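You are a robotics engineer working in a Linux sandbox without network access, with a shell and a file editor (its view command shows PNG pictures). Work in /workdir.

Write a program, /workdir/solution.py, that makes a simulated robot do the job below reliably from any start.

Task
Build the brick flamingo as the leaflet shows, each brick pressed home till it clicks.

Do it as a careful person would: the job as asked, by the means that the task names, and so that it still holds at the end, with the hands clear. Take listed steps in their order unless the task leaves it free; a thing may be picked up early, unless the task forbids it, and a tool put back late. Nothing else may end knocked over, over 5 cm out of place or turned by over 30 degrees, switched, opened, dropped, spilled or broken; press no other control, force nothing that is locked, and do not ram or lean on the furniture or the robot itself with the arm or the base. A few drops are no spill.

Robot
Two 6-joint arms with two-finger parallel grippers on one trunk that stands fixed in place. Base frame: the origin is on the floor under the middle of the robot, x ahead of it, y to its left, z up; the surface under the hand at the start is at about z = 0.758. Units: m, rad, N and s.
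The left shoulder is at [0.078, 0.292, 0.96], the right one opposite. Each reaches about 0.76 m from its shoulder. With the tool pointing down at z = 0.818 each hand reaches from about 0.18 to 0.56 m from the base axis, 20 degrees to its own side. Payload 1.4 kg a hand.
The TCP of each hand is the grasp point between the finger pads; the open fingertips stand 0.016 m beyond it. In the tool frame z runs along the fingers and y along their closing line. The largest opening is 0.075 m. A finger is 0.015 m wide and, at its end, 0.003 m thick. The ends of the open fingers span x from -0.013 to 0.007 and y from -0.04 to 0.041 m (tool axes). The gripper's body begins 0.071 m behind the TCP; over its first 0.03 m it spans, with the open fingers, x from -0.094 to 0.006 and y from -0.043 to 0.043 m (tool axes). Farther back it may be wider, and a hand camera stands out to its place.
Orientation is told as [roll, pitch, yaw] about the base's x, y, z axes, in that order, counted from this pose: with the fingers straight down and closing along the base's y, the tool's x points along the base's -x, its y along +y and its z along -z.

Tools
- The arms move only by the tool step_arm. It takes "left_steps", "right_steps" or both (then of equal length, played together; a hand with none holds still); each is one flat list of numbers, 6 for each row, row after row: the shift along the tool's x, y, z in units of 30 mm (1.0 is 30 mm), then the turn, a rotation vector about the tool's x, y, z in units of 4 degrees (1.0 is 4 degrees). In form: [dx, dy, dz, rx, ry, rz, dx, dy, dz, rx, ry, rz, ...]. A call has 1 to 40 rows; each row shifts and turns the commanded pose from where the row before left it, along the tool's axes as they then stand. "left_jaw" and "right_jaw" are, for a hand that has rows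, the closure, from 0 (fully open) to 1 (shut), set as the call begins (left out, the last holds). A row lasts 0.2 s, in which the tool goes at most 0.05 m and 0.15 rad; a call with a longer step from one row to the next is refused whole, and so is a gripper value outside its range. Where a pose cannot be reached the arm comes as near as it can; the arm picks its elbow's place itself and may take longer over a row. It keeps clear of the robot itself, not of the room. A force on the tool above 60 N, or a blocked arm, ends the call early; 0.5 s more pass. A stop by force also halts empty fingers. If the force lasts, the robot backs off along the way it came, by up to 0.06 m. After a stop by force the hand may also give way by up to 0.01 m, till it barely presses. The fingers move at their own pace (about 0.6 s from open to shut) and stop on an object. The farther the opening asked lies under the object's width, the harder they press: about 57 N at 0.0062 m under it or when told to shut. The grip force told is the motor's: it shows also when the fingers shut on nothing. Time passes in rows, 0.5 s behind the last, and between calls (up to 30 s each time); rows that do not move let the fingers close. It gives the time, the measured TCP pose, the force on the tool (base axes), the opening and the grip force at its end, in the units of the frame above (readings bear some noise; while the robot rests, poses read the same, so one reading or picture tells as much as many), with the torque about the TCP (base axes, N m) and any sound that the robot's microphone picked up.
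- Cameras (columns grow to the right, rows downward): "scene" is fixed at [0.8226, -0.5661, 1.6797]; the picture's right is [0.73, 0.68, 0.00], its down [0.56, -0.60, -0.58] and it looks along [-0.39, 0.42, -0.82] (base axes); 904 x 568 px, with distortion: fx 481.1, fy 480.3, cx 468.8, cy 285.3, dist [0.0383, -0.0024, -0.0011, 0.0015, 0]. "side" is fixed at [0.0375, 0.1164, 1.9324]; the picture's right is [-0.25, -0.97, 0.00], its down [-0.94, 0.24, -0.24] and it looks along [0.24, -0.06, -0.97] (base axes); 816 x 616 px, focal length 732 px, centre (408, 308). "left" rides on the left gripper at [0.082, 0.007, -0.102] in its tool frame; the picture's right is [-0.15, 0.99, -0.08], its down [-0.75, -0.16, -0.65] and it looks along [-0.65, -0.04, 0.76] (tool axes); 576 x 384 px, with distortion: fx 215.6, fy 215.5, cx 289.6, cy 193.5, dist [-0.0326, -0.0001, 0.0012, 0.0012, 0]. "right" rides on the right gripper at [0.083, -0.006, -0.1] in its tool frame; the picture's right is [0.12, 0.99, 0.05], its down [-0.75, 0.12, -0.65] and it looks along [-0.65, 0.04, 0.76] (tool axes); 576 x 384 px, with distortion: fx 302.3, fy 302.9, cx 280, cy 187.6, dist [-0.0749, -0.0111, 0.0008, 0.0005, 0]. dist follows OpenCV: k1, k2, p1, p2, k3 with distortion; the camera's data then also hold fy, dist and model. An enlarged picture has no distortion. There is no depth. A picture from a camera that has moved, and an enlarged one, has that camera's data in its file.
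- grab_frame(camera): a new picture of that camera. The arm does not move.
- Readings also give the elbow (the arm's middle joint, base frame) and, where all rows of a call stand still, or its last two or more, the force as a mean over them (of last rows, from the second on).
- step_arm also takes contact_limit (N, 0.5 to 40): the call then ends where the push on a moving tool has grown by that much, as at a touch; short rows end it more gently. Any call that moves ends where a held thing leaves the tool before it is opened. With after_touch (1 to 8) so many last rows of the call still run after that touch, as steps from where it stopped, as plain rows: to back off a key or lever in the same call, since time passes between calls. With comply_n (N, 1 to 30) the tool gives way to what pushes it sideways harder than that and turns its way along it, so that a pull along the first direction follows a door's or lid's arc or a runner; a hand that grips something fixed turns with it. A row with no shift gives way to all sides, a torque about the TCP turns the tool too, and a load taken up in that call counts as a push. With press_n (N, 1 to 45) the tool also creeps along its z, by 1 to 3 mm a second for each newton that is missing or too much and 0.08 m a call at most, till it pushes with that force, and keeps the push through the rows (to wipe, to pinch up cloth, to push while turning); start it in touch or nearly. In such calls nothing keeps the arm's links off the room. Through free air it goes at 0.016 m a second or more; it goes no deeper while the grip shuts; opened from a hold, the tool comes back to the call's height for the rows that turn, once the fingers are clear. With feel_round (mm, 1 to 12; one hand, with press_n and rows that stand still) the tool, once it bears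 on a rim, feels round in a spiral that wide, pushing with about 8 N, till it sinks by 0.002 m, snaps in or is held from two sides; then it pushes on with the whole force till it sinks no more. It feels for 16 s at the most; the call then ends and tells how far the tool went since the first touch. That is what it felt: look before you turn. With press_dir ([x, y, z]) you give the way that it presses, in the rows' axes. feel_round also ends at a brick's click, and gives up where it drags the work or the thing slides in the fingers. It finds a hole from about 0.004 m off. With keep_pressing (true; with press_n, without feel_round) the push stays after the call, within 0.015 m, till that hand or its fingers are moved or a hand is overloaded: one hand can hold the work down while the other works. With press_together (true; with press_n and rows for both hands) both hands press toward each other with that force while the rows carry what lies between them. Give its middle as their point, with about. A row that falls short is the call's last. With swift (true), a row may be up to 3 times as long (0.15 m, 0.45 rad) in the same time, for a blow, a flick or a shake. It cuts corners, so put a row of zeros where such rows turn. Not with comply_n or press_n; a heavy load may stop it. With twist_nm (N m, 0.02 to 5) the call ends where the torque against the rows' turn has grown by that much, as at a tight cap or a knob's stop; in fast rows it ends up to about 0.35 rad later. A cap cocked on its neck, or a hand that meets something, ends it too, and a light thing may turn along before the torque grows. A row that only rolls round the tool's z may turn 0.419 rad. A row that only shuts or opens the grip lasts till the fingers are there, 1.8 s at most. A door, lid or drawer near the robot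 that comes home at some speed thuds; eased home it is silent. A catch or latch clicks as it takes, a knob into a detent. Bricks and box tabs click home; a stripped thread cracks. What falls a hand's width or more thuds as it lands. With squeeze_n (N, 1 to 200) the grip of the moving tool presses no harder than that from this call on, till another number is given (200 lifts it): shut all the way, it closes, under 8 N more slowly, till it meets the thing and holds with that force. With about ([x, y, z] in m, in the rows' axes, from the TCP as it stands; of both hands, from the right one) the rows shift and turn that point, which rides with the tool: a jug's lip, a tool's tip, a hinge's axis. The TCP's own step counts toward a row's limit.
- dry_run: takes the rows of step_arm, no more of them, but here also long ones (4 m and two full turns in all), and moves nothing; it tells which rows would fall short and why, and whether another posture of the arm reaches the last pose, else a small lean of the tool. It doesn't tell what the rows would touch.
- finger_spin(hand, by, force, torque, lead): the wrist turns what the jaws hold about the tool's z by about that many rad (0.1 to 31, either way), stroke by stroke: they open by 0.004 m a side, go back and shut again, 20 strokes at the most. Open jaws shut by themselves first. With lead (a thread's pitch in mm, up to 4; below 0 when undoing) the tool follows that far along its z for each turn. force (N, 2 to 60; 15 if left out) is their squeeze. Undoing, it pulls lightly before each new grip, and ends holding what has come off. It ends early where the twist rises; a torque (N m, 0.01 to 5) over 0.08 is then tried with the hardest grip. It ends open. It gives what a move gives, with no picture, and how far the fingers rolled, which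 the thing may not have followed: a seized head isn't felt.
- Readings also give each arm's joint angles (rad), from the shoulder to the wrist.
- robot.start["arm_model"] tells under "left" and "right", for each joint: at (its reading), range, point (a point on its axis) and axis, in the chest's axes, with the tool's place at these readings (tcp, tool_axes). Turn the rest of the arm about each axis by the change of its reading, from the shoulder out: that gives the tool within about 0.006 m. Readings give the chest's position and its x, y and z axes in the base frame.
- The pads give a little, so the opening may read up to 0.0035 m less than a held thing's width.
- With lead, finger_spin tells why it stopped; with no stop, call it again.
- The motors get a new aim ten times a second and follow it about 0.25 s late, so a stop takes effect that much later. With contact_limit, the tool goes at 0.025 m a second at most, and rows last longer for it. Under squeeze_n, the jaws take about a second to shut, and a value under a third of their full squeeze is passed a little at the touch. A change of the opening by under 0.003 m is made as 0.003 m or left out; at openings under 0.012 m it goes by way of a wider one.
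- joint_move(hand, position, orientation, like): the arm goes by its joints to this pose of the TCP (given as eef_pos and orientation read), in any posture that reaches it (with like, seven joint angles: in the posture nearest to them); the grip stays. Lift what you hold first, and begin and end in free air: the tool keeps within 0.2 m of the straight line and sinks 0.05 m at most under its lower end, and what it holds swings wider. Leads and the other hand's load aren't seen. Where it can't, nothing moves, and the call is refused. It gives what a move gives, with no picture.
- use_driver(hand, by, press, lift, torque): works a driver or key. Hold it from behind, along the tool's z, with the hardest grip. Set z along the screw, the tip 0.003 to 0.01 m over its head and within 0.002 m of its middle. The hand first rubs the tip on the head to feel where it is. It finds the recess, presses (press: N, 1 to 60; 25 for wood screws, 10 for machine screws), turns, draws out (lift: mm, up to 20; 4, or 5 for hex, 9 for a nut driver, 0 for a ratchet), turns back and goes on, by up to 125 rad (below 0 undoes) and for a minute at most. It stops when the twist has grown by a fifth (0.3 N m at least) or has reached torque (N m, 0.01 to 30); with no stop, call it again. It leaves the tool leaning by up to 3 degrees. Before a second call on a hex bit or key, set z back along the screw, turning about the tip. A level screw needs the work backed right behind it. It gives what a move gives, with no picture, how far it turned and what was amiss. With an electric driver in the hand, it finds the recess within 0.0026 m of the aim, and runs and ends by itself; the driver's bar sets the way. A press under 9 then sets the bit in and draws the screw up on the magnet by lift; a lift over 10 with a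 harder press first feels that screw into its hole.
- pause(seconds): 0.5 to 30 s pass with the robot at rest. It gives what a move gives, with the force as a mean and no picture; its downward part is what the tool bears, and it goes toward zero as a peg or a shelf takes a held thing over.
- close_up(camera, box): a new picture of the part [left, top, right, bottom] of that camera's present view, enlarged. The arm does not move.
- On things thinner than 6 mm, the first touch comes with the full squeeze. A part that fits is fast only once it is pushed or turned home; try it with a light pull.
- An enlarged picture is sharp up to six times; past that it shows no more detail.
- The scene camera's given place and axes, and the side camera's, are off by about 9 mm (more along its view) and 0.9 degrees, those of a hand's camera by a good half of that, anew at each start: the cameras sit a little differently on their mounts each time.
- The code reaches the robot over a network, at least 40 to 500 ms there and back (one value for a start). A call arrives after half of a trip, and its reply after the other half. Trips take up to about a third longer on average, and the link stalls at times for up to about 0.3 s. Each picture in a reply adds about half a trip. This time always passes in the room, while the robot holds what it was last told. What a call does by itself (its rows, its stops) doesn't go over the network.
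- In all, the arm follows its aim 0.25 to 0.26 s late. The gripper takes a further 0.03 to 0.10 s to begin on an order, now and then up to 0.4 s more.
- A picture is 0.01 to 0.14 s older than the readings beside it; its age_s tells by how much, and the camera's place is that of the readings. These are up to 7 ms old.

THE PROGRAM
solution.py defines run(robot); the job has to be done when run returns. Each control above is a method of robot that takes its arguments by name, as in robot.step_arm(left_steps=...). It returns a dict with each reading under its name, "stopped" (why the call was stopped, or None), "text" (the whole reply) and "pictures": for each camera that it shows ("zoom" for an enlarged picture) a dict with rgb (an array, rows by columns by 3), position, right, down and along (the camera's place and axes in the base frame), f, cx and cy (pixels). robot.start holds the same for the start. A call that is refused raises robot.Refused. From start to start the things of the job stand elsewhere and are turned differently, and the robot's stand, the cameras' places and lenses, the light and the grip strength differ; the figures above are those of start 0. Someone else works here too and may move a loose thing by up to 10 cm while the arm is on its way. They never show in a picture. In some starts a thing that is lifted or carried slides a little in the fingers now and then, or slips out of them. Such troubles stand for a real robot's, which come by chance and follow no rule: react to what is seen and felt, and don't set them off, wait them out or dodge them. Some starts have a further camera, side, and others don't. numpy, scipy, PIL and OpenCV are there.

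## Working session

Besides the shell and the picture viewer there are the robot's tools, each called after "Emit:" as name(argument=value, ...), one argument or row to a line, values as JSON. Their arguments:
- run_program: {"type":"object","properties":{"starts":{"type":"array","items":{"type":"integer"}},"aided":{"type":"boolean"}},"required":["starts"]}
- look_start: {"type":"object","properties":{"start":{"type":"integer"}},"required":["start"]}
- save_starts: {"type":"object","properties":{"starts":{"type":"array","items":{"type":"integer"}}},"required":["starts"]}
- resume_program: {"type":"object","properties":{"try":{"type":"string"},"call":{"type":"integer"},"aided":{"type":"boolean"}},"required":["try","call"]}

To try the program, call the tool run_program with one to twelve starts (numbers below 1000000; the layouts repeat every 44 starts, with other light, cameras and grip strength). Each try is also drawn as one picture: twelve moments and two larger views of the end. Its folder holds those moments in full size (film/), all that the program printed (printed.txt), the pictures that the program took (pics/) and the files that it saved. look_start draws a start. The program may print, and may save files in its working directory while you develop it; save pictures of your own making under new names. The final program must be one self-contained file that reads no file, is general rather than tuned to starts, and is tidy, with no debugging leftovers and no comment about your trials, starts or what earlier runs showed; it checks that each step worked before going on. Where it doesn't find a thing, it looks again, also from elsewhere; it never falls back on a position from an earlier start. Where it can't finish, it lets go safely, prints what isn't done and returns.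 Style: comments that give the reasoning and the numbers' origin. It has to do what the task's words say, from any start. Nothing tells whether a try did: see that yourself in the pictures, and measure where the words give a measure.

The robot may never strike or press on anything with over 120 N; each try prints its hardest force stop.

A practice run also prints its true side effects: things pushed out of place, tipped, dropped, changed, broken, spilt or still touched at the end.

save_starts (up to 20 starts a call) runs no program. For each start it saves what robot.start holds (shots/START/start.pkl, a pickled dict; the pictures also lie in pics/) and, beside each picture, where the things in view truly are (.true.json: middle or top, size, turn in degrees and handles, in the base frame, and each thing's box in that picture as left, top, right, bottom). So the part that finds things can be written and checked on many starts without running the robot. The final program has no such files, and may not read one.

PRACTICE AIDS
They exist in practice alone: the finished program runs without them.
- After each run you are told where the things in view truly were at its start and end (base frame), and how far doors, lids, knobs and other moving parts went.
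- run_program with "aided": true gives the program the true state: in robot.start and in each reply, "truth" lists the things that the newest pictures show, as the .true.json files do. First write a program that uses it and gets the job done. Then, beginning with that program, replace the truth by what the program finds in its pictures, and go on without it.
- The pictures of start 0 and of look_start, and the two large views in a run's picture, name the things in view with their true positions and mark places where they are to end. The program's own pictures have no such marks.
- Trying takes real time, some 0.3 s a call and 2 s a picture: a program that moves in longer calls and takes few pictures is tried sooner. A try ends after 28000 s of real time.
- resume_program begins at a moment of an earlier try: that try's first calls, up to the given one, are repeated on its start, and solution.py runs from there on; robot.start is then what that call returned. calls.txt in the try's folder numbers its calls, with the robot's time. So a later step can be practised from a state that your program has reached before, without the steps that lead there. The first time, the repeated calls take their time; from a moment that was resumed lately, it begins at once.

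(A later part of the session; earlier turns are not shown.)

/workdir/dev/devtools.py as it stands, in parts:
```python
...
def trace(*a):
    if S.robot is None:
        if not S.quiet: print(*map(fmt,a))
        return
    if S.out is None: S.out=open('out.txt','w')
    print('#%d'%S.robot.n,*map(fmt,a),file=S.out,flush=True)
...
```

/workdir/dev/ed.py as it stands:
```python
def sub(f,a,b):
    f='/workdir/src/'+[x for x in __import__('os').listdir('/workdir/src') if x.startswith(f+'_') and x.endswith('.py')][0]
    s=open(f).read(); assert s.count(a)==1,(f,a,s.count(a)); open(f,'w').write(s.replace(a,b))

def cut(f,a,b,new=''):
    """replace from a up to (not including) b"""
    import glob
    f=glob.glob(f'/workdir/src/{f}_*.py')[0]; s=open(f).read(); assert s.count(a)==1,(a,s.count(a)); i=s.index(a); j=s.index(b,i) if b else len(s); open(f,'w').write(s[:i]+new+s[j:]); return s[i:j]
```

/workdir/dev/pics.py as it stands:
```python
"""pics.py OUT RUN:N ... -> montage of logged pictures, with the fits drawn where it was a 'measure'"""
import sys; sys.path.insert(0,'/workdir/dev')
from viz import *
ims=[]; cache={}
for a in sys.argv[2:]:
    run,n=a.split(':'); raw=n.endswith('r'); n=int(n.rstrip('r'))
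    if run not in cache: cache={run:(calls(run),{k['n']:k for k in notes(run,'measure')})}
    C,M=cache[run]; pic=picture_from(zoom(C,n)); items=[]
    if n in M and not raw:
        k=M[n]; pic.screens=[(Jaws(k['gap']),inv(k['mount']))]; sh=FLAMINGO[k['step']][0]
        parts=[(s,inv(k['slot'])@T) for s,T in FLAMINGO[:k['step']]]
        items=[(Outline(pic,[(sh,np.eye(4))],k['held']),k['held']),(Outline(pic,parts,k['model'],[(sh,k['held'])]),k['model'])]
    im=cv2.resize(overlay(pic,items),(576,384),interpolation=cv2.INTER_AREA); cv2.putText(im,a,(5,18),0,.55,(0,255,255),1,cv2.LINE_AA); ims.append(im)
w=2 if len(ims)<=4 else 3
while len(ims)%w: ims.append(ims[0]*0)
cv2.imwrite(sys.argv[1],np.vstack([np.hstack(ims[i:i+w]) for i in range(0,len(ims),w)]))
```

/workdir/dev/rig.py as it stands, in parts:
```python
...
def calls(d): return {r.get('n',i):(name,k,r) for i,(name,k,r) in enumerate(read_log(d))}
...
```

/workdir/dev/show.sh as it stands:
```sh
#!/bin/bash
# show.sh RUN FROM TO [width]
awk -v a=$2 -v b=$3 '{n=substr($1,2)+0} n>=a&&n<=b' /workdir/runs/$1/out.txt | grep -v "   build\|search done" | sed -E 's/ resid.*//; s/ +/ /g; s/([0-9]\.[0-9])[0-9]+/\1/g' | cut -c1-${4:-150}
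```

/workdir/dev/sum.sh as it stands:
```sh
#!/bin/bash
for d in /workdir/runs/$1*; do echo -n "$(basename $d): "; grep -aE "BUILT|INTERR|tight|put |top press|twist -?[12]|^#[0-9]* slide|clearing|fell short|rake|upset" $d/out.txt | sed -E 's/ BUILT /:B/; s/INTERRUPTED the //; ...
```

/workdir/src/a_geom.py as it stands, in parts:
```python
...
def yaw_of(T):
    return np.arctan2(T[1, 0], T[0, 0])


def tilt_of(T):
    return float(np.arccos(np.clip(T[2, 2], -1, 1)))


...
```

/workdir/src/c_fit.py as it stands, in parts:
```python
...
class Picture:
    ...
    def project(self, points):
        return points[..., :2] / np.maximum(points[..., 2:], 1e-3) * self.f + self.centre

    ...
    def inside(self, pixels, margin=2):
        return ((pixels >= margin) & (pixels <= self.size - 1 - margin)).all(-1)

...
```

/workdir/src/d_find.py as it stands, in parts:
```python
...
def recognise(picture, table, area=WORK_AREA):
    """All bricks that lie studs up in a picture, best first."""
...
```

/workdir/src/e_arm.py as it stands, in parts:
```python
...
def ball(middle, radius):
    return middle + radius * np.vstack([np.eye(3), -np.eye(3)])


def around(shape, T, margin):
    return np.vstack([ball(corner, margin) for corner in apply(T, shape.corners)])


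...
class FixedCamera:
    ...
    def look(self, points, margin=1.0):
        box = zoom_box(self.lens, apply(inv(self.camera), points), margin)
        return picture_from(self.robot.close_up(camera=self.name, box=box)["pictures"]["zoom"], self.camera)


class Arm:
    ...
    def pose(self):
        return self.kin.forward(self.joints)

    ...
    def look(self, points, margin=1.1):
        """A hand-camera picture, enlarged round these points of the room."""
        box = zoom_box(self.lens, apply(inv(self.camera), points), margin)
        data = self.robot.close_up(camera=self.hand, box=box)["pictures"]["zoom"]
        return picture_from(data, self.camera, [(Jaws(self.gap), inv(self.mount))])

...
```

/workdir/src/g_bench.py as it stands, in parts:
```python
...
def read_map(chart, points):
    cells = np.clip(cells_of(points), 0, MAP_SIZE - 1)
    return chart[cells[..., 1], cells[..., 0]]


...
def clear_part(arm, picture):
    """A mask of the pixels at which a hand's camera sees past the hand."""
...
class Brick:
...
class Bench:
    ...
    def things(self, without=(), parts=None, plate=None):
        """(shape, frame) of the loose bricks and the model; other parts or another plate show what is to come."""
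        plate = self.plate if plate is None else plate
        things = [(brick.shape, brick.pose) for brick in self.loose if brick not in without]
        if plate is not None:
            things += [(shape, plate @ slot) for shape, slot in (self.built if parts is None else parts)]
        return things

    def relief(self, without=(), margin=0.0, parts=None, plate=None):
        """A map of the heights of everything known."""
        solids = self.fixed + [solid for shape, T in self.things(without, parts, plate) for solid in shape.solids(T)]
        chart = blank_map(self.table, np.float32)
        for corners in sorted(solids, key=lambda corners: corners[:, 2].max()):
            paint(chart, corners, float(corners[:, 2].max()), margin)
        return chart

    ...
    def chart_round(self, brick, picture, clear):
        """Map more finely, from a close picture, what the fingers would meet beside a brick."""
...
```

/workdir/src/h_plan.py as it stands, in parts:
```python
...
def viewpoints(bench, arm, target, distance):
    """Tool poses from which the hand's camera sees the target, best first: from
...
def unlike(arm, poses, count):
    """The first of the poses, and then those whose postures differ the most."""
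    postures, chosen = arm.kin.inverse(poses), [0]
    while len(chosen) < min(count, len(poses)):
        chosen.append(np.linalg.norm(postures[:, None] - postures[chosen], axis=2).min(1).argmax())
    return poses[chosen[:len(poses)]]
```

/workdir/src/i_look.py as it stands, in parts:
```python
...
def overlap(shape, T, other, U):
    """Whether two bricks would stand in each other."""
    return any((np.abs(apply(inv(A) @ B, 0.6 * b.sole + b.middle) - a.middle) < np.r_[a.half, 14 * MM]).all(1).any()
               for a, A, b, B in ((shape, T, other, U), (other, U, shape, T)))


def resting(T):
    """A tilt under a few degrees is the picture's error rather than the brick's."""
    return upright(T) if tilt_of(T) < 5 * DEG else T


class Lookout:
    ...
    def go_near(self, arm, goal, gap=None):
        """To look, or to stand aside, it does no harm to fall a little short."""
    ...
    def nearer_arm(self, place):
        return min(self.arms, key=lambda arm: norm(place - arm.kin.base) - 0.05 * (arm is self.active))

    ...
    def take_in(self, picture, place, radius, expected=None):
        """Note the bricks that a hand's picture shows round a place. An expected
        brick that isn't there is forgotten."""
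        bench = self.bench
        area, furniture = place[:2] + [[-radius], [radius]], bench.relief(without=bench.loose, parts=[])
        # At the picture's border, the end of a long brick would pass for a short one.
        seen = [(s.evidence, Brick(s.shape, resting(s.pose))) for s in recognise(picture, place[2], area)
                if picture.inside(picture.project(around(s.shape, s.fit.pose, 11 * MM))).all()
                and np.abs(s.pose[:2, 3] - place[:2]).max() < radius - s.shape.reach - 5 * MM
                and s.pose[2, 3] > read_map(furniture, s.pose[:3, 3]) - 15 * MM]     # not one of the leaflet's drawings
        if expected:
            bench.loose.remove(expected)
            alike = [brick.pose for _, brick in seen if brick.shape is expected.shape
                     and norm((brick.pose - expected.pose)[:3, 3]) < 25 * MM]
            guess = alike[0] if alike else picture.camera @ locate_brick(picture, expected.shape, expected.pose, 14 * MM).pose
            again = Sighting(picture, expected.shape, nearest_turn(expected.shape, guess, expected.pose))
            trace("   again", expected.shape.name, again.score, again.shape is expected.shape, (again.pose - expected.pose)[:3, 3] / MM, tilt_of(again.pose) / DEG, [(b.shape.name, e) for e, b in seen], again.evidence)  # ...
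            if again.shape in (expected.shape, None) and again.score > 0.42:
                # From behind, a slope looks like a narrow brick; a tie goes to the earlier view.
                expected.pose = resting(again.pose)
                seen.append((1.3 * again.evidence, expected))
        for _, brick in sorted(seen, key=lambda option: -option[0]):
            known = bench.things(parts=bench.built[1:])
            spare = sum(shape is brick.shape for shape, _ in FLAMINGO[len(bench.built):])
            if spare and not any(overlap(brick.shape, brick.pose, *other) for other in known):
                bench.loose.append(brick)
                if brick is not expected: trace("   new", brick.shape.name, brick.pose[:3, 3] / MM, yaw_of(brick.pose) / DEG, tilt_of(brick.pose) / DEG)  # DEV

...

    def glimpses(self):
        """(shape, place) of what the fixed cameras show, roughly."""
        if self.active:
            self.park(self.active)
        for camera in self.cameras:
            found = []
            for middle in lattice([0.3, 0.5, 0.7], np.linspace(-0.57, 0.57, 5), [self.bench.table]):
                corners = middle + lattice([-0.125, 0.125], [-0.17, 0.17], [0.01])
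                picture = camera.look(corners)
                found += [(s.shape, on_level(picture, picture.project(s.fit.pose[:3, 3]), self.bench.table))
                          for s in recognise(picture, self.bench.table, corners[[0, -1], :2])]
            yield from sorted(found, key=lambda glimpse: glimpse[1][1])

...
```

```bash
cd /workdir && python3 - <<'E'
import sys; sys.path.insert(0,'dev')
from ed import *
cut('i','''        """Note the bricks that a hand's picture shows round a place.''','        if expected:\n','''        """Note the bricks that a hand's picture shows round a place. An expected brick
        that isn't there is forgotten. Gives the places of new ones that may be cut off."""
        bench, seen, cut_off = self.bench, [], []
        area, furniture = place[:2] + [[-radius], [radius]], bench.relief(without=bench.loose, parts=[])
        for s in recognise(picture, place[2], area):
            if s.pose[2, 3] < read_map(furniture, s.pose[:3, 3]) - 15 * MM:      # one of the leaflet's drawings
                continue
            # At the picture's border, the end of a long brick would pass for a short one.
            if picture.inside(picture.project(around(s.shape, s.fit.pose, 11 * MM))).all() \\
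                    and np.abs(s.pose[:2, 3] - place[:2]).max() < radius - s.shape.reach - 5 * MM:
                seen.append((s.evidence, Brick(s.shape, resting(s.pose))))
            elif not self.occupied(s) and np.abs(s.pose[:2, 3] - place[:2]).max() < 0.6 * radius:
                cut_off.append(s.pose[:3, 3])
''')
cut('i','''            known = bench.things(parts=bench.built[1:])''','    def glimpses','''            wanted = any(shape is brick.shape for shape, _ in FLAMINGO[len(bench.built):])
            if wanted and not self.occupied(brick):
                bench.loose.append(brick)
                if brick is not expected: trace("   new", brick.shape.name, brick.pose[:3, 3] / MM, yaw_of(brick.pose) / DEG, tilt_of(brick.pose) / DEG)  # DEV
        return cut_off

    def occupied(self, brick):
        return any(overlap(brick.shape, brick.pose, *other) for other in self.bench.things(parts=self.bench.built[1:]))

    def study(self, arm, place, expected=None):
        picture, known = arm.look(ball(place, 0.09), 1.0), list(self.bench.loose)
        cut_off = self.take_in(picture, place, 0.13, expected)
        for brick in self.bench.loose:
            if brick is expected or brick not in known:
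                self.bench.chart_round(brick, picture, clear_part(arm, picture))
        return cut_off

    def inspect(self, place, expected=None, choice=0):
        """Take a close look at a place; another choice gives another viewpoint."""
        arm = self.nearer_arm(place)
        poses = unlike(arm, viewpoints(self.bench, arm, place, 0.3)[:20], choice + 1)
        if len(poses):
            self.go_near(arm, poses[-1], WIDEST)
            for aside in self.study(arm, place, expected):
                self.study(arm, aside)

''')
E
sed -n '/def take_in/,/def glimpses/p' src/i_look.py | head -40; dev/show.sh 041_start139 602 722 170 | cut -c1-150
```

```text
    def take_in(self, picture, place, radius, expected=None):
        """Note the bricks that a hand's picture shows round a place. An expected brick
        that isn't there is forgotten. Gives the places of new ones that may be cut off."""
        bench, seen, cut_off = self.bench, [], []
        area, furniture = place[:2] + [[-radius], [radius]], bench.relief(without=bench.loose, parts=[])
        for s in recognise(picture, place[2], area):
            if s.pose[2, 3] < read_map(furniture, s.pose[:3, 3]) - 15 * MM:      # one of the leaflet's drawings
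                continue
            # At the picture's border, the end of a long brick would pass for a short one.
            if picture.inside(picture.project(around(s.shape, s.fit.pose, 11 * MM))).all() \
                    and np.abs(s.pose[:2, 3] - place[:2]).max() < radius - s.shape.reach - 5 * MM:
                seen.append((s.evidence, Brick(s.shape, resting(s.pose))))
            elif not self.occupied(s) and np.abs(s.pose[:2, 3] - place[:2]).max() < 0.6 * radius:
                cut_off.append(s.pose[:3, 3])
        if expected:
            bench.loose.remove(expected)
            alike = [brick.pose for _, brick in seen if brick.shape is expected.shape
                     and norm((brick.pose - expected.pose)[:3, 3]) < 25 * MM]
            guess = alike[0] if alike else picture.camera @ locate_brick(picture, expected.shape, expected.pose, 14 * MM).pose
            again = Sighting(picture, expected.shape, nearest_turn(expected.shape, guess, expected.pose))
            trace("   again", expected.shape.name, again.score, again.shape is expected.shape, (again.pose - expected.pose)[:3, 3] / MM, tilt_of(again.pose) / DEG, [(b.shape.name, e) for e, b in seen], again.evidence)  # DEV
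            if again.shape in (expected.shape, None) and again.score > 0.42:
                # From behind, a slope looks like a narrow brick; a tie goes to the earlier view.
                expected.pose = resting(again.pose)
                seen.append((1.3 * again.evidence, expected))
        for _, brick in sorted(seen, key=lambda option: -option[0]):
            wanted = any(shape is brick.shape for shape, _ in FLAMINGO[len(bench.built):])
            if wanted and not self.occupied(brick):
                bench.loose.append(brick)
                if brick is not expected: trace("   new", brick.shape.name, brick.pose[:3, 3] / MM, yaw_of(brick.pose) / DEG, tilt_of(brick.pose) / DEG)  # DEV
        return cut_off

    def occupied(self, brick):
        return any(overlap(brick.shape, brick.pose, *other) for other in self.bench.things(parts=self.bench.built[1:]))

    def study(self, arm, place, expected=None):
        picture, known = arm.look(ball(place, 0.09), 1.0), list(self.bench.loose)
        cut_off = self.take_in(picture, place, 0.13, expected)
        for brick in self.bench.loose:
            if brick is expected or brick not in known:
#602 left [2.2 -0.3 0.1 0.2 -0.0 0.0]
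#602 BUILT 12
#602 -- state, built 12 t 1144 cpu 84
#602 plan (3.0)
#602 pick left white 1x2 brick [517 181 765] lean [20] twist 0 pad [0.0 0.0 15] [-0.2 0.8 -0.0 -1.0 -0.0 -0.0]
#604 again white 1x2 brick 0.7 True [1.1 -1.2 -0.5] 0.7 () 105
#606 down 0.9 [-0.3 -1.0 -0.7] [0.3 0.7 3.1]
#607 settled [-0.2 0.1 -0.1]
#608 gently 31.5
#609 firmly 30.9 48.1
#611 hold 0.9 [1.2 0.1 0.0 0.3 0.0 -0.3] 30.9
#611 deliver [inf 2.1] inf
#613 attach left white 1x2 brick [-0.4 0.6 -0.4 -0.3 -0.3 -1.0] lean 20
#615 hold 0.9 [0.0 -0.1 -0.1 -0.4 0.1 -0.6] 30.9
#616 measure 0.9 0.7 off [-0.4 -3.5 31 -0.5 0.6 -0.3] slip [-0.6 0.5 0.1] place [-1.0 1.0 -1.3 0.2] F -2.5
#618 measure 0.9 0.7 off [-2.4 -0.6 9.9 0.1 0.2 0.1] slip [0.0 0.0 -0.0] place [2.6 -1.2 0.1 -0.3] F 1.3
#618 hover 0 miss 2.8 [-2.4 -1.3 4.1 -0.5 0.6 0.0]
#620 measure 0.9 0.8 off [1.4 2.1 8.1 0.4 -0.4 -0.2] slip [-0.0 -0.0 -0.0] place [-1.4 0.8 0.0 0.2] F 0.8
#620 hover 1 miss 2.2 [1.4 1.5 4.1 -0.0 -0.2 -0.2]
#622 measure 0.8 0.8 off [0.1 0.5 7.9 0.1 -0.3 0.0] slip [0.0 0.0 -0.0] place [1.3 -0.9 -0.2 -0.1] F 0.3
#622 hover 2 miss 0.2 [0.2 -0.0 4.1 -0.3 -0.0 -0.0]
#623 landed
#624 measure 0.9 0.8 off [0.2 0.5 4.7 0.0 -0.2 0.0] slip [-0.0 -0.0 -0.0] place [-0.2 0.3 -0.4 0.0] F 6.8
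#625 press 12 
#626 measure 0.9 0.8 off [0.2 0.6 4.7 0.2 -0.5 0.0] slip [-0.0 -0.0 -0.0] place [0.3 -0.0 0.1 -0.0] F 3
#627 press 26 
#628 measure 0.9 0.8 off [0.3 0.5 4.7 0.2 -0.4 0.0] slip [0.0 0.0 0.0] place [-0.0 0.1 0.0 0.0] F 1.7
#630 measure 0.8 0.8 off [-0.2 2.0 30 2.0 -0.7 3.1] slip [-1.0 0.7 -0.0] place [-0.4 -0.0 0.0 0.0] F -3
#632 measure 0.8 0.8 off [-1.4 0.7 9.4 1.9 -0.5 3.0] slip [0.0 0.0 -0.0] place [0.5 -0.0 0.1 0.0] F 1.6
#632 hover 0 miss 1.8 [-1.0 0.1 4.2 1.3 -0.2 3.0]
#634 measure 0.8 0.8 off [-0.5 2.2 8.3 0.9 -0.0 1.0] slip [0.0 0.0 -0.0] place [0.0 -0.1 0.3 0.0] F 0.5
#634 hover 1 miss 2.1 [-0.0 1.6 4.2 0.4 0.1 1.0]
#636 measure 0.9 0.8 off [-1.5 0.0 7.7 0.5 -0.2 0.1] slip [-0.0 -0.0 -0.0] place [-0.2 0.0 -0.2 0.0] F 0.5
#636 hover 2 miss 0.9 [-1.1 -0.5 4.1 0.1 -0.0 0.1]
#638 measure 0.8 0.8 off [0.2 1.0 7.8 0.7 -0.2 0.2] slip [-0.0 -0.0 -0.0] place [0.0 -0.1 -0.0 -0.2] F 2.1
#638 hover 3 miss 1.2 [0.7 0.5 4.2 0.3 -0.0 0.1]
#640 measure 0.8 0.8 off [-1.9 -0.4 7.7 0.4 -0.2 0.1] slip [-0.0 -0.0 -0.0] place [0.1 0.0 0.0 0.1] F 1.8
#640 hover 4 miss 1.4 [-1.4 -0.9 4.1 0.1 -0.0 0.1]
#642 measure 0.8 0.8 off [-0.9 0.1 9.3 0.6 -0.3 0.1] slip [0.0 0.0 -0.0] place [-0.0 -0.0 0.0 -0.0] F 1.3
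#642 hover 5 miss 0.3 [-0.5 -0.4 4.1 0.0 -0.0 0.0]
#643 landed
#644 measure 0.9 0.8 off [-0.9 0.0 5.3 0.1 -0.0 0.2] slip [0.0 0.0 -0.0] place [0.1 0.0 -0.2 -0.1] F 3.2
#645 press 12 
#646 measure 0.8 0.8 off [-0.9 -0.0 5.2 0.8 -0.3 -0.0] slip [-0.0 -0.0 -0.0] place [-0.5 0.2 0.1 0.0] F 3.1
#647 press 26 
#648 measure 0.8 0.8 off [-0.9 -0.0 5.2 0.8 -0.2 -0.0] slip [0.0 0.0 -0.0] place [0.2 -0.1 0.0 0.0] F 4.1
#650 measure 0.8 0.7 off [0.2 1.9 31 1.3 -0.3 -0.8] slip [-0.0 -0.1 0.2] place [-0.5 0.0 -0.1 0.1] F -2.2
#652 measure 0.8 0.8 off [0.1 0.1 7.5 0.3 -0.0 -0.8] slip [0.0 0.0 -0.0] place [0.7 -0.2 0.0 -0.2] F 1
#652 hover 0 miss 1.8 [1.2 -0.4 4.1 0.0 0.1 -0.8]
#654 measure 0.8 0.8 off [-1.7 0.2 7.3 0.3 0.0 -0.1] slip [-0.0 -0.0 -0.0] place [0.1 -0.0 0.2 0.0] F 1
#654 hover 1 miss 0.3 [-0.6 -0.3 4.1 0.0 0.1 -0.2]
#655 landed
#656 measure 0.9 0.8 off [-1.8 -0.0 5.0 0.1 0.0 -0.2] slip [0.0 -0.0 -0.0] place [-0.2 0.1 0.0 0.0] F 3.4
#657 press 12 
#658 measure 0.8 0.8 off [-1.7 0.0 5.0 0.5 -0.3 0.0] slip [-0.0 -0.0 -0.0] place [0.1 0.1 0.3 -0.2] F 8.6
#659 press 26 
#660 measure 0.9 0.8 off [-1.7 -0.0 4.9 0.4 -0.6 0.0] slip [-0.0 -0.0 -0.0] place [0.0 -0.1 -0.1 0.0] F 6.1
#662 measure 0.8 0.8 off [-1.1 1.5 29 1.5 -0.9 2.7] slip [-0.2 0.1 0.1] place [-0.5 0.1 -0.4 -1.1] F -1.8
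#664 measure 0.8 0.8 off [-1.9 1.0 6.4 0.8 -0.0 2.6] slip [0.0 0.0 -0.0] place [0.5 -0.3 0.4 -0.1] F 2.4
#664 hover 0 miss 1.6 [-0.8 0.6 4.2 0.6 0.0 2.6]
#666 measure 0.8 0.8 off [-1.5 -0.5 5.7 0.4 0.0 0.6] slip [-0.0 -0.0 -0.0] place [-0.9 0.2 -0.2 0.0] F -1.7
#666 hover 1 miss 1.4 [-0.4 -0.9 4.1 0.3 0.1 0.5]
#668 measure 0.7 0.8 off [-1.2 2.0 11 0.6 -0.3 0.4] slip [0.0 0.0 -0.0] place [1.2 -0.3 -0.4 -0.2] F 0.1
#668 hover 2 miss 1 [-0.3 1.2 4.3 0.0 0.0 0.4]
#670 measure 0.7 0.8 off [-0.4 1.5 9.7 0.5 -0.3 0.2] slip [-0.0 -0.0 -0.0] place [-0.5 0.4 0.5 0.1] F -0.1
#670 hover 3 miss 0.7 [0.4 0.7 4.1 -0.0 -0.0 0.1]
#671 landed
#672 measure 0.8 0.8 off [-0.7 0.8 5.5 -0.0 -0.0 0.1] slip [0.0 0.0 -0.0] place [0.1 -0.2 -0.3 0.0] F 2.7
#673 press 12 
#674 measure 0.8 0.8 off [-0.7 0.8 5.5 0.6 -0.3 0.1] slip [0.0 0.0 -0.0] place [0.1 0.1 0.0 -0.1] F 9.2
#675 press 26 
#676 measure 0.8 0.8 off [-0.6 0.9 5.4 0.6 -0.3 0.1] slip [0.0 0.0 -0.0] place [0.1 -0.0 -0.0 -0.0] F 3.5
#678 measure 0.8 0.7 off [0.5 0.7 28 0.7 -1.4 -1.2] slip [0.4 -0.1 -0.6] place [-0.5 -0.0 -0.1 0.1] F -3.4
#680 measure 0.9 0.8 off [0.5 -0.4 9.2 0.0 -0.8 -1.1] slip [-0.0 -0.0 -0.0] place [-0.0 0.2 0.0 -0.1] F -0.9
#680 hover 0 miss 2.8 [1.9 -1.1 4.2 -0.4 -0.6 -1.2]
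#682 measure 0.9 0.7 off [-2.4 1.0 9.2 0.6 -0.3 -0.1] slip [-0.0 -0.0 0.0] place [0.6 -0.3 0.2 0.1] F 1.4
#682 hover 1 miss 0.9 [-1.0 0.3 4.2 0.2 -0.1 -0.1]
#684 measure 0.8 0.8 off [-1.7 1.0 9.6 0.4 -0.2 -0.0] slip [0.0 0.0 -0.0] place [0.1 0.0 0.1 0.0] F 1.4
#684 hover 2 miss 0.2 [-0.4 0.2 4.2 -0.0 -0.0 -0.1]
#685 landed
#686 measure 0.9 0.8 off [-1.6 1.3 4.9 -0.1 -0.0 0.0] slip [0.0 0.0 0.0] place [-0.1 -0.2 -0.1 -0.1] F 4.4
#687 press 12 
#688 measure 0.9 0.8 off [-1.6 1.3 4.9 0.4 -0.3 0.0] slip [0.0 0.0 -0.0] place [0.1 0.0 0.0 0.0] F 0
#689 press 26 
#690 measure 0.8 0.8 off [-1.5 1.2 4.8 0.4 -0.4 0.0] slip [-0.0 -0.0 -0.0] place [-0.1 0.2 0.1 -0.0] F 1.8
#692 measure 0.9 0.7 off [-0.9 1.7 29 -0.1 -0.3 -2.1] slip [0.3 -0.4 0.5] place [-0.1 0.1 -0.3 0.0] F -0.1
#694 measure 0.9 0.8 off [-1.2 0.6 7.9 -1.2 0.3 -2.1] slip [-0.0 -0.0 -0.0] place [-0.3 0.0 -0.0 -0.0] F 0.6
#694 hover 0 miss 1.9 [-0.1 0.0 4.1 -1.5 0.5 -2.1]
#696 measure 0.9 0.8 off [-1.0 0.2 8.1 -0.0 0.0 -0.5] slip [0.0 0.0 -0.0] place [0.0 0.8 1.4 0.0] F -0.7
#696 hover 1 miss 1.0 [0.0 -0.3 4.1 -0.4 0.2 -0.5]
#698 measure 0.8 0.8 off [0.4 0.6 9.5 0.4 -0.4 -0.1] slip [0.0 0.0 -0.0] place [0.6 -0.7 -1.1 -0.0] F 0.1
#698 hover 2 miss 1.4 [1.4 -0.1 4.1 -0.1 -0.2 -0.1]
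#700 measure 0.9 0.8 off [-1.2 -1.3 10 0.4 -0.1 0.1] slip [-0.0 -0.0 -0.0] place [-0.3 -0.1 0.1 -0.1] F 1.3
#700 hover 3 miss 1.3 [-0.3 -2.0 4.3 -0.2 0.1 0.0]
#702 measure 0.9 0.8 off [0.3 0.3 9.1 0.3 -0.2 -0.1] slip [-0.0 -0.0 -0.0] place [0.1 0.0 -0.1 0.0] F 2.1
#702 hover 4 miss 1.1 [1.3 -0.3 4.2 -0.1 -0.0 -0.1]
#704 measure 0.8 0.7 off [-0.8 -1.0 8.6 0.6 -0.2 0.0] slip [-0.0 -0.0 -0.0] place [0.3 0.0 0.6 -0.1] F 2.9
#704 hover 5 miss 0.6 [0.1 -1.6 4.1 0.1 -0.0 0.0]
#705 landed
#706 measure 0.9 0.7 off [-0.1 -1.9 4.4 -0.0 -0.0 -0.1] slip [0.0 -0.0 -0.0] place [-0.3 -0.0 -0.9 0.0] F 2.1
#708 measure 0.8 0.8 off [-0.0 -2.7 27 0.0 -0.2 -0.6] slip [0.4 -0.3 -0.1] place [-0.3 -0.1 0.0 0.1] F -4.1
#710 measure 0.8 0.7 off [-0.1 -1.1 8.5 0.2 -0.2 -0.6] slip [0.0 0.0 -0.0] place [0.0 0.2 0.1 -0.0] F 1.7
#710 hover 0 miss 1.3 [0.4 -1.7 4.1 -0.2 -0.0 -0.7]
#712 measure 0.9 0.8 off [-0.1 0.0 8.1 0.4 -0.1 -0.0] slip [0.0 0.0 -0.0] place [0.1 -0.1 0.0 -0.0] F 0.8
#712 hover 1 miss 0.4 [0.5 -0.5 4.2 0.0 0.0 -0.0]
#713 landed
#714 measure 0.9 0.8 off [-0.2 -0.2 3.3 0.0 0.0 -0.0] slip [-0.0 -0.0 -0.0] place [0.3 0.0 -0.2 0.1] F 1.3
#715 press 12 click
#716 measure 0.8 0.7 off [-0.1 -0.2 0.1 -0.2 0.0 -0.3] slip [0.0 0.0 -0.0] place [-0.5 0.1 0.3 0.0] F 2.3
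#720 left [-0.1 0.2 0.4 0.1 0.2 -0.0]
#720 BUILT 13
#720 -- state, built 13 t 1520 cpu 102
#720 plan (9.4)
#720 pick left black slope [582 44 765] lean [38] twist 0 pad [-3.0 0.0 23] [-0.3 1.2 -0.8 -0.7 -0.5 -0.9]
#722 again black slope 0.7 True [-1.0 -2.9 -0.5] 0.6 ((black slope 89.4)) 89.4
```

```bash
cd /workdir && dev/sum.sh 041_start145;  dev/show.sh 041_start145 112 182 150 | grep -v "measure\|hover"; dev/show.sh 041_start145 359 470 150 | grep -v "measure\|hover"
```

```text
041_start145: 112 clearing|124 put|133 green 2x2 plate is no longer there|149 fingers did not shut on the sides of the green 2x2 plate|181:B1|210:B2|239:B3|266:B4|304:B5|359:B6|361 white slope is no longer there|425 white slope is no longer there|429 rake left white slope|453 put|460    tight path 37.6|488:B7|521:B8|550:B9|576:B10|587 put|626:B11|640 put|685:B12|685 twist 28|694 put|731:B13|772:B14|798:B15|806    top press 26 0|813    top press 26 0|822    top press 26 0|828    top press 26 0
#112 new orange round brick [174 563 767] -30.9 0
#112 facing [0.1 0.1 0.1 0.1 0.1 1.0 0.3 0.1 0.2 0.3 0.2 0.3 0.3 0.5 0.4]
#112 facing [0.2 0.1 0.1 0.1 0.1 0.1 0.3 0.1 0.2 0.3 0.2 0.5 0.3 0.4 0.4]
#112 -- state, built 0 t 162 cpu 22.5
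#112 clearing
#112 pick left black slope [469 164 762] lean [10] twist 0 pad [-3.0 0.0 21] [-0.3 0.7 -0.0 -0.8 0.0 0.4]
#114 again black slope 0.7 True [1.0 0.2 0.2] 0.3 () 133
#116 down 0.9 [-0.1 -1.0 -0.7] [-0.7 0.0 4.7]
#120 settled [0.5 -0.2 1.1]
#121 gently 32
#122 firmly 30.6 56.5
#124 hold 0.9 [-0.1 0.2 -0.1 -0.0 0.3 0.2] 30.6
#124 deliver [inf] 2.3
#124 put left black slope [354 444 763] -150
#126 hold 0.9 [-0.2 0.3 -0.2 1.7 0.2 -1.5] 30.6
#127 landed [2.1 0.7 3.1 0.0 -0.2 0.1]
#131 left brick 0.9 [0.1 -0.5 1.1 0.2 0.3 0.8]
#131 -- state, built 0 t 192 cpu 24.7
#131 plan (0.6)
#131 pick left green 2x2 plate [302 365 769] lean [0.0] twist 0 pad [0.0 0.0 11] [0.2 0.3 0.7 -1.0 -0.0 -0.2]
#133 again green 2x2 plate 0.0 False [5.0 -6.3 5.8] 0.7 () -96
#133 INTERRUPTED the green 2x2 plate is no longer there
#135 -- state, built 0 t 198 cpu 25.7
#143 new green 2x2 plate [253 414 769] -0.9 0
#143 plan (0.6)
#143 pick left green 2x2 plate [253 414 769] lean [0.0] twist 0 pad [0.0 0.0 11] [0.7 0.2 0.8 -1.0 -0.0 0.8]
#145 again green 2x2 plate 0.7 True [1.9 0.2 -0.1] 0.9 ((green 2x2 plate 131)) 131
#147 down 0.7 [0.4 -0.4 -0.6] [-1.9 -0.8 2.8]
#148 settled [-0.9 -0.2 -0.4]
#149 gently 34
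#149 INTERRUPTED the fingers did not shut on the sides of the green 2x2 plate
#151 -- state, built 0 t 217 cpu 27.4
#151 plan (0.7)
#151 pick left green 2x2 plate [255 414 768] lean [0.0] twist 0 pad [0.0 0.0 11] [0.4 0.2 0.8 -1.0 -0.0 -0.4]
#153 again green 2x2 plate 0.8 True [-1.5 -1.4 0.3] 0.8 ((green 2x2 plate 157)) 157
#155 down 0.7 [0.5 1.5 -1.2] [-3.2 -2.4 3.7]
#156 settled [0.1 -0.8 -0.5]
#157 gently 31.6
#158 firmly 30.6 55.9
#160 hold 0.7 [-0.0 -0.0 1.6 0.3 0.8 0.1] 30.6
#160 deliver [inf inf 0.2 0.3] inf
#162 attach left green 2x2 plate [-0.6 0.7 0.0 -0.7 -0.0 -0.9] lean 0.9
#164 hold 0.8 [-0.1 0.0 0.1 0.2 0.0 0.0] 30.6
#172 landed
#174 press 12 
#176 press 26 click
#181 left [0.4 1.9 1.4 0.1 0.2 -0.3]
#181 BUILT 1
#181 -- state, built 1 t 275 cpu 31
#181 plan (0.8)
#181 pick left orange round brick [238 160 764] lean [0.0] twist 0 pad [0.0 0.0 16] [-0.5 0.1 0.9 -1.0 0.0 1.0]
#359 left [0.2 -0.0 0.8 0.0 0.2 0.1]
#359 BUILT 6
#359 -- state, built 6 t 660 cpu 56
#359 plan (2.3)
#359 pick left white slope [249 56 766] lean [10] twist 0 pad [-3.0 -0.0 13] [-0.8 0.6 0.2 -0.7 -0.0 0.4]
#361 again white slope 0.3 False [0.7 -0.5 -0.2] 9.5 ((white 1x2 brick 51.3)) 52
#361 new white 1x2 brick [255 54 765] -23.7 0
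#361 INTERRUPTED the white slope is no longer there
#363 -- state, built 6 t 666 cpu 56.7
#417 again red slope 0.9 True [-0.0 -2.6 0.5] 0.7 ((red slope 168)) 168
#419 again white 1x2 brick 0.9 True [-0.9 0.5 1.6] 0.8 ((white slope 98)) 80.9
#421 again black slope 0.5 True [0.7 -2.0 0.5] 6.1 ((black slope 129)) 129
#423 again white 1x2 brick 0.6 True [1.0 -1.0 -1.8] 0.6 ((red slope 143) (white slope 140)) 65.9
#423 new white slope [248 56 764] 156 0
#423 plan (8.2)
#423 pick left white slope [248 56 764] lean [10] twist 0 pad [-3.0 -0.0 13] [-0.8 0.6 0.2 -0.7 -0.0 0.4]
#425 again white slope 0.3 False [1.9 1.4 1.2] 9.4 () 55.6
#425 INTERRUPTED the white slope is no longer there
#427 -- state, built 6 t 743 cpu 65.9
#429 new white slope [249 57 766] 156 6.1
#429 plan (12.8)
#429 rake left white slope [249 57 766] [35 61 0.0] [-0.9 0.5 0.3 -0.6 -0.1 -0.8]
#431 again white slope 0.8 True [-1.7 0.0 -3.0] 1.1 ((white slope 107)) 107
#433 down 0.8 [1.4 1.3 0.4] [-2.7 0.2 2.1]
#436 settled [0.0 -0.9 -0.1]
#437 hooked [0.1 -0.8 1.7]
#442 left brick 0.9 [0.4 -0.9 -2.4 -0.6 -0.8 0.9]
#444 again white slope 0.8 True [-0.1 -7.5 -0.1] 0.4 ((white slope 124)) 124
#444 -- state, built 6 t 763 cpu 68.2
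#444 plan (5.4)
#444 pick left white slope [283 112 764] lean [10] twist 0 pad [-3.0 0.0 14] [-0.7 0.3 0.7 -1.1 0.0 0.2]
#446 again white slope 0.6 True [0.2 0.2 -0.0] 1.7 () 106
#448 down 0.9 [0.7 0.2 -1.1] [-2.1 0.5 2.9]
#449 settled [-0.1 -0.2 -0.9]
#450 gently 31.6
#451 firmly 30.6 56.1
#453 hold 0.9 [-0.5 0.1 0.6 0.5 0.3 -0.3] 30.6
#453 deliver [inf] 4.6
#453 put left white slope [270 336 763] -90
#455 hold 0.8 [-0.2 0.2 -0.1 0.7 0.2 -0.6] 30.6
#456 landed [1.2 -2.6 3.4 -0.5 -0.1 0.0]
#460 left brick 0.9 [0.2 -0.8 0.4 0.1 0.6 0.8]
#460 -- state, built 6 t 787 cpu 70.4
#460 plan (0.9)
#460 pick left white slope [267 334 768] lean [0.0] twist 0 pad [-3.0 0.0 13] [-0.0 0.0 1.0 -1.1 0.0 -1.5]
#460 tight path 37.6
#462 again white slope 0.7 True [-0.8 -0.4 -0.2] 0.2 ((white 1x2 brick 88.9)) 87.1
#464 down 0.8 [0.4 0.3 -0.4] [-3.2 -0.6 3.0]
#467 settled [-0.8 -0.1 -0.2]
#468 gently 31.6
#469 firmly 30.6 55.2
```

```bash
cd /workdir && python3 - <<'E'
import sys,glob,re; sys.path.insert(0,'/workdir/dev')
from rig import *
for d in sorted(glob.glob('runs/041_*')):
    run=d[5:]; C=calls(run); out=[]
    for n,(name,k,r) in C.items():
        if k.get('squeeze_n')==2:
            h='left' if 'left_steps' in k else 'right'
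            out.append('%.1f/%.0f'%(r[h+'_finger_gap']*1000,r[h+'_gripper_force']))
    print(run,*out)
E
python3 dev/pics.py /tmp/p.png 041_start145:{361,425,147,155}
```

```text
041_start134 33.1/0 31.9/0 31.2/14 31.7/0 31.2/9 31.7/0 31.7/0 31.2/8 31.2/13 31.7/0 63.8/11 31.9/0 32.6/0 32.4/0 31.7/0 31.7/0 31.7/0 31.4/14 31.2/14 31.2/9
041_start135 32.0/0 31.6/0 31.3/15 32.6/0 31.5/16 31.6/0 38.4/0 31.3/7 64.1/12 31.6/16 31.6/0 31.3/13 31.3/6 32.6/0 47.9/2 15.1/13 32.5/0 31.6/0 32.0/0 31.8/0
041_start136 31.3/12 31.7/0 31.1/8 32.9/0 31.1/8 31.1/12 32.6/0 31.7/0 32.8/0 31.3/13 31.9/0 31.7/0 31.9/1 32.8/0 31.1/12 31.9/0 31.7/0 31.3/20 31.9/0 32.8/0
041_start137 31.6/0 31.9/2 31.9/0 31.9/0 31.3/7 31.3/13 31.6/0 31.6/0 31.3/8 31.0/15 31.6/0 31.9/0 31.6/16 31.9/0 31.6/0 32.5/0 32.8/0
041_start138 32.0/0 31.7/0 32.7/0 32.0/0 31.0/9 32.0/2 31.4/16 31.7/0 31.0/12 31.7/11 31.4/16 47.9/0 32.7/0 31.4/15 31.7/0 31.7/0
041_start139 31.9/0 31.5/0 31.5/0 31.9/0 31.7/0 32.1/1 32.1/0 31.7/0 63.4/10 32.8/0 31.3/6 32.8/0 32.5/0 31.9/0 47.3/12 31.5/14 31.3/13 32.5/0 32.8/0 31.7/0
041_start140 33.2/0 31.9/0 31.9/0 31.9/1 31.5/1 31.2/13 40.7/0 31.5/14 31.5/13 31.5/12 31.9/0 31.9/0 31.7/0 31.7/0 31.9/0 31.7/0 31.2/12
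041_start141 31.9/0 31.9/0 31.7/0 31.7/0 31.7/1 31.7/0 31.2/19 32.6/0 32.6/0 31.2/12 31.2/14 31.7/0 31.7/0 31.9/0 31.9/0 31.2/15
041_start142
041_start143 32.1/0 31.5/0 31.5/1 31.5/0 31.9/0 31.7/2 31.7/0 31.1/9 31.7/1 31.7/2 31.7/0 31.7/0 31.1/15 31.7/0 16.6/0 31.7/0 31.3/15 31.7/0 32.8/0
041_start144 31.2/12 31.8/0 31.5/0 31.8/1 31.5/0 31.2/14 31.5/15 31.2/13 31.2/15 31.5/14 31.8/1 41.4/0 31.2/5 32.1/0 31.8/0 31.8/0 31.5/8 33.0/0
041_start145 32.0/0 34.0/0 31.6/0 32.0/1 32.0/0 31.6/1 32.0/0 32.6/0 31.6/0 31.6/0 32.6/0 32.6/0 31.6/0 32.6/0 32.3/0 31.3/14 31.6/0 46.2/0 33.3/0 32.0/0 31.6/0
```

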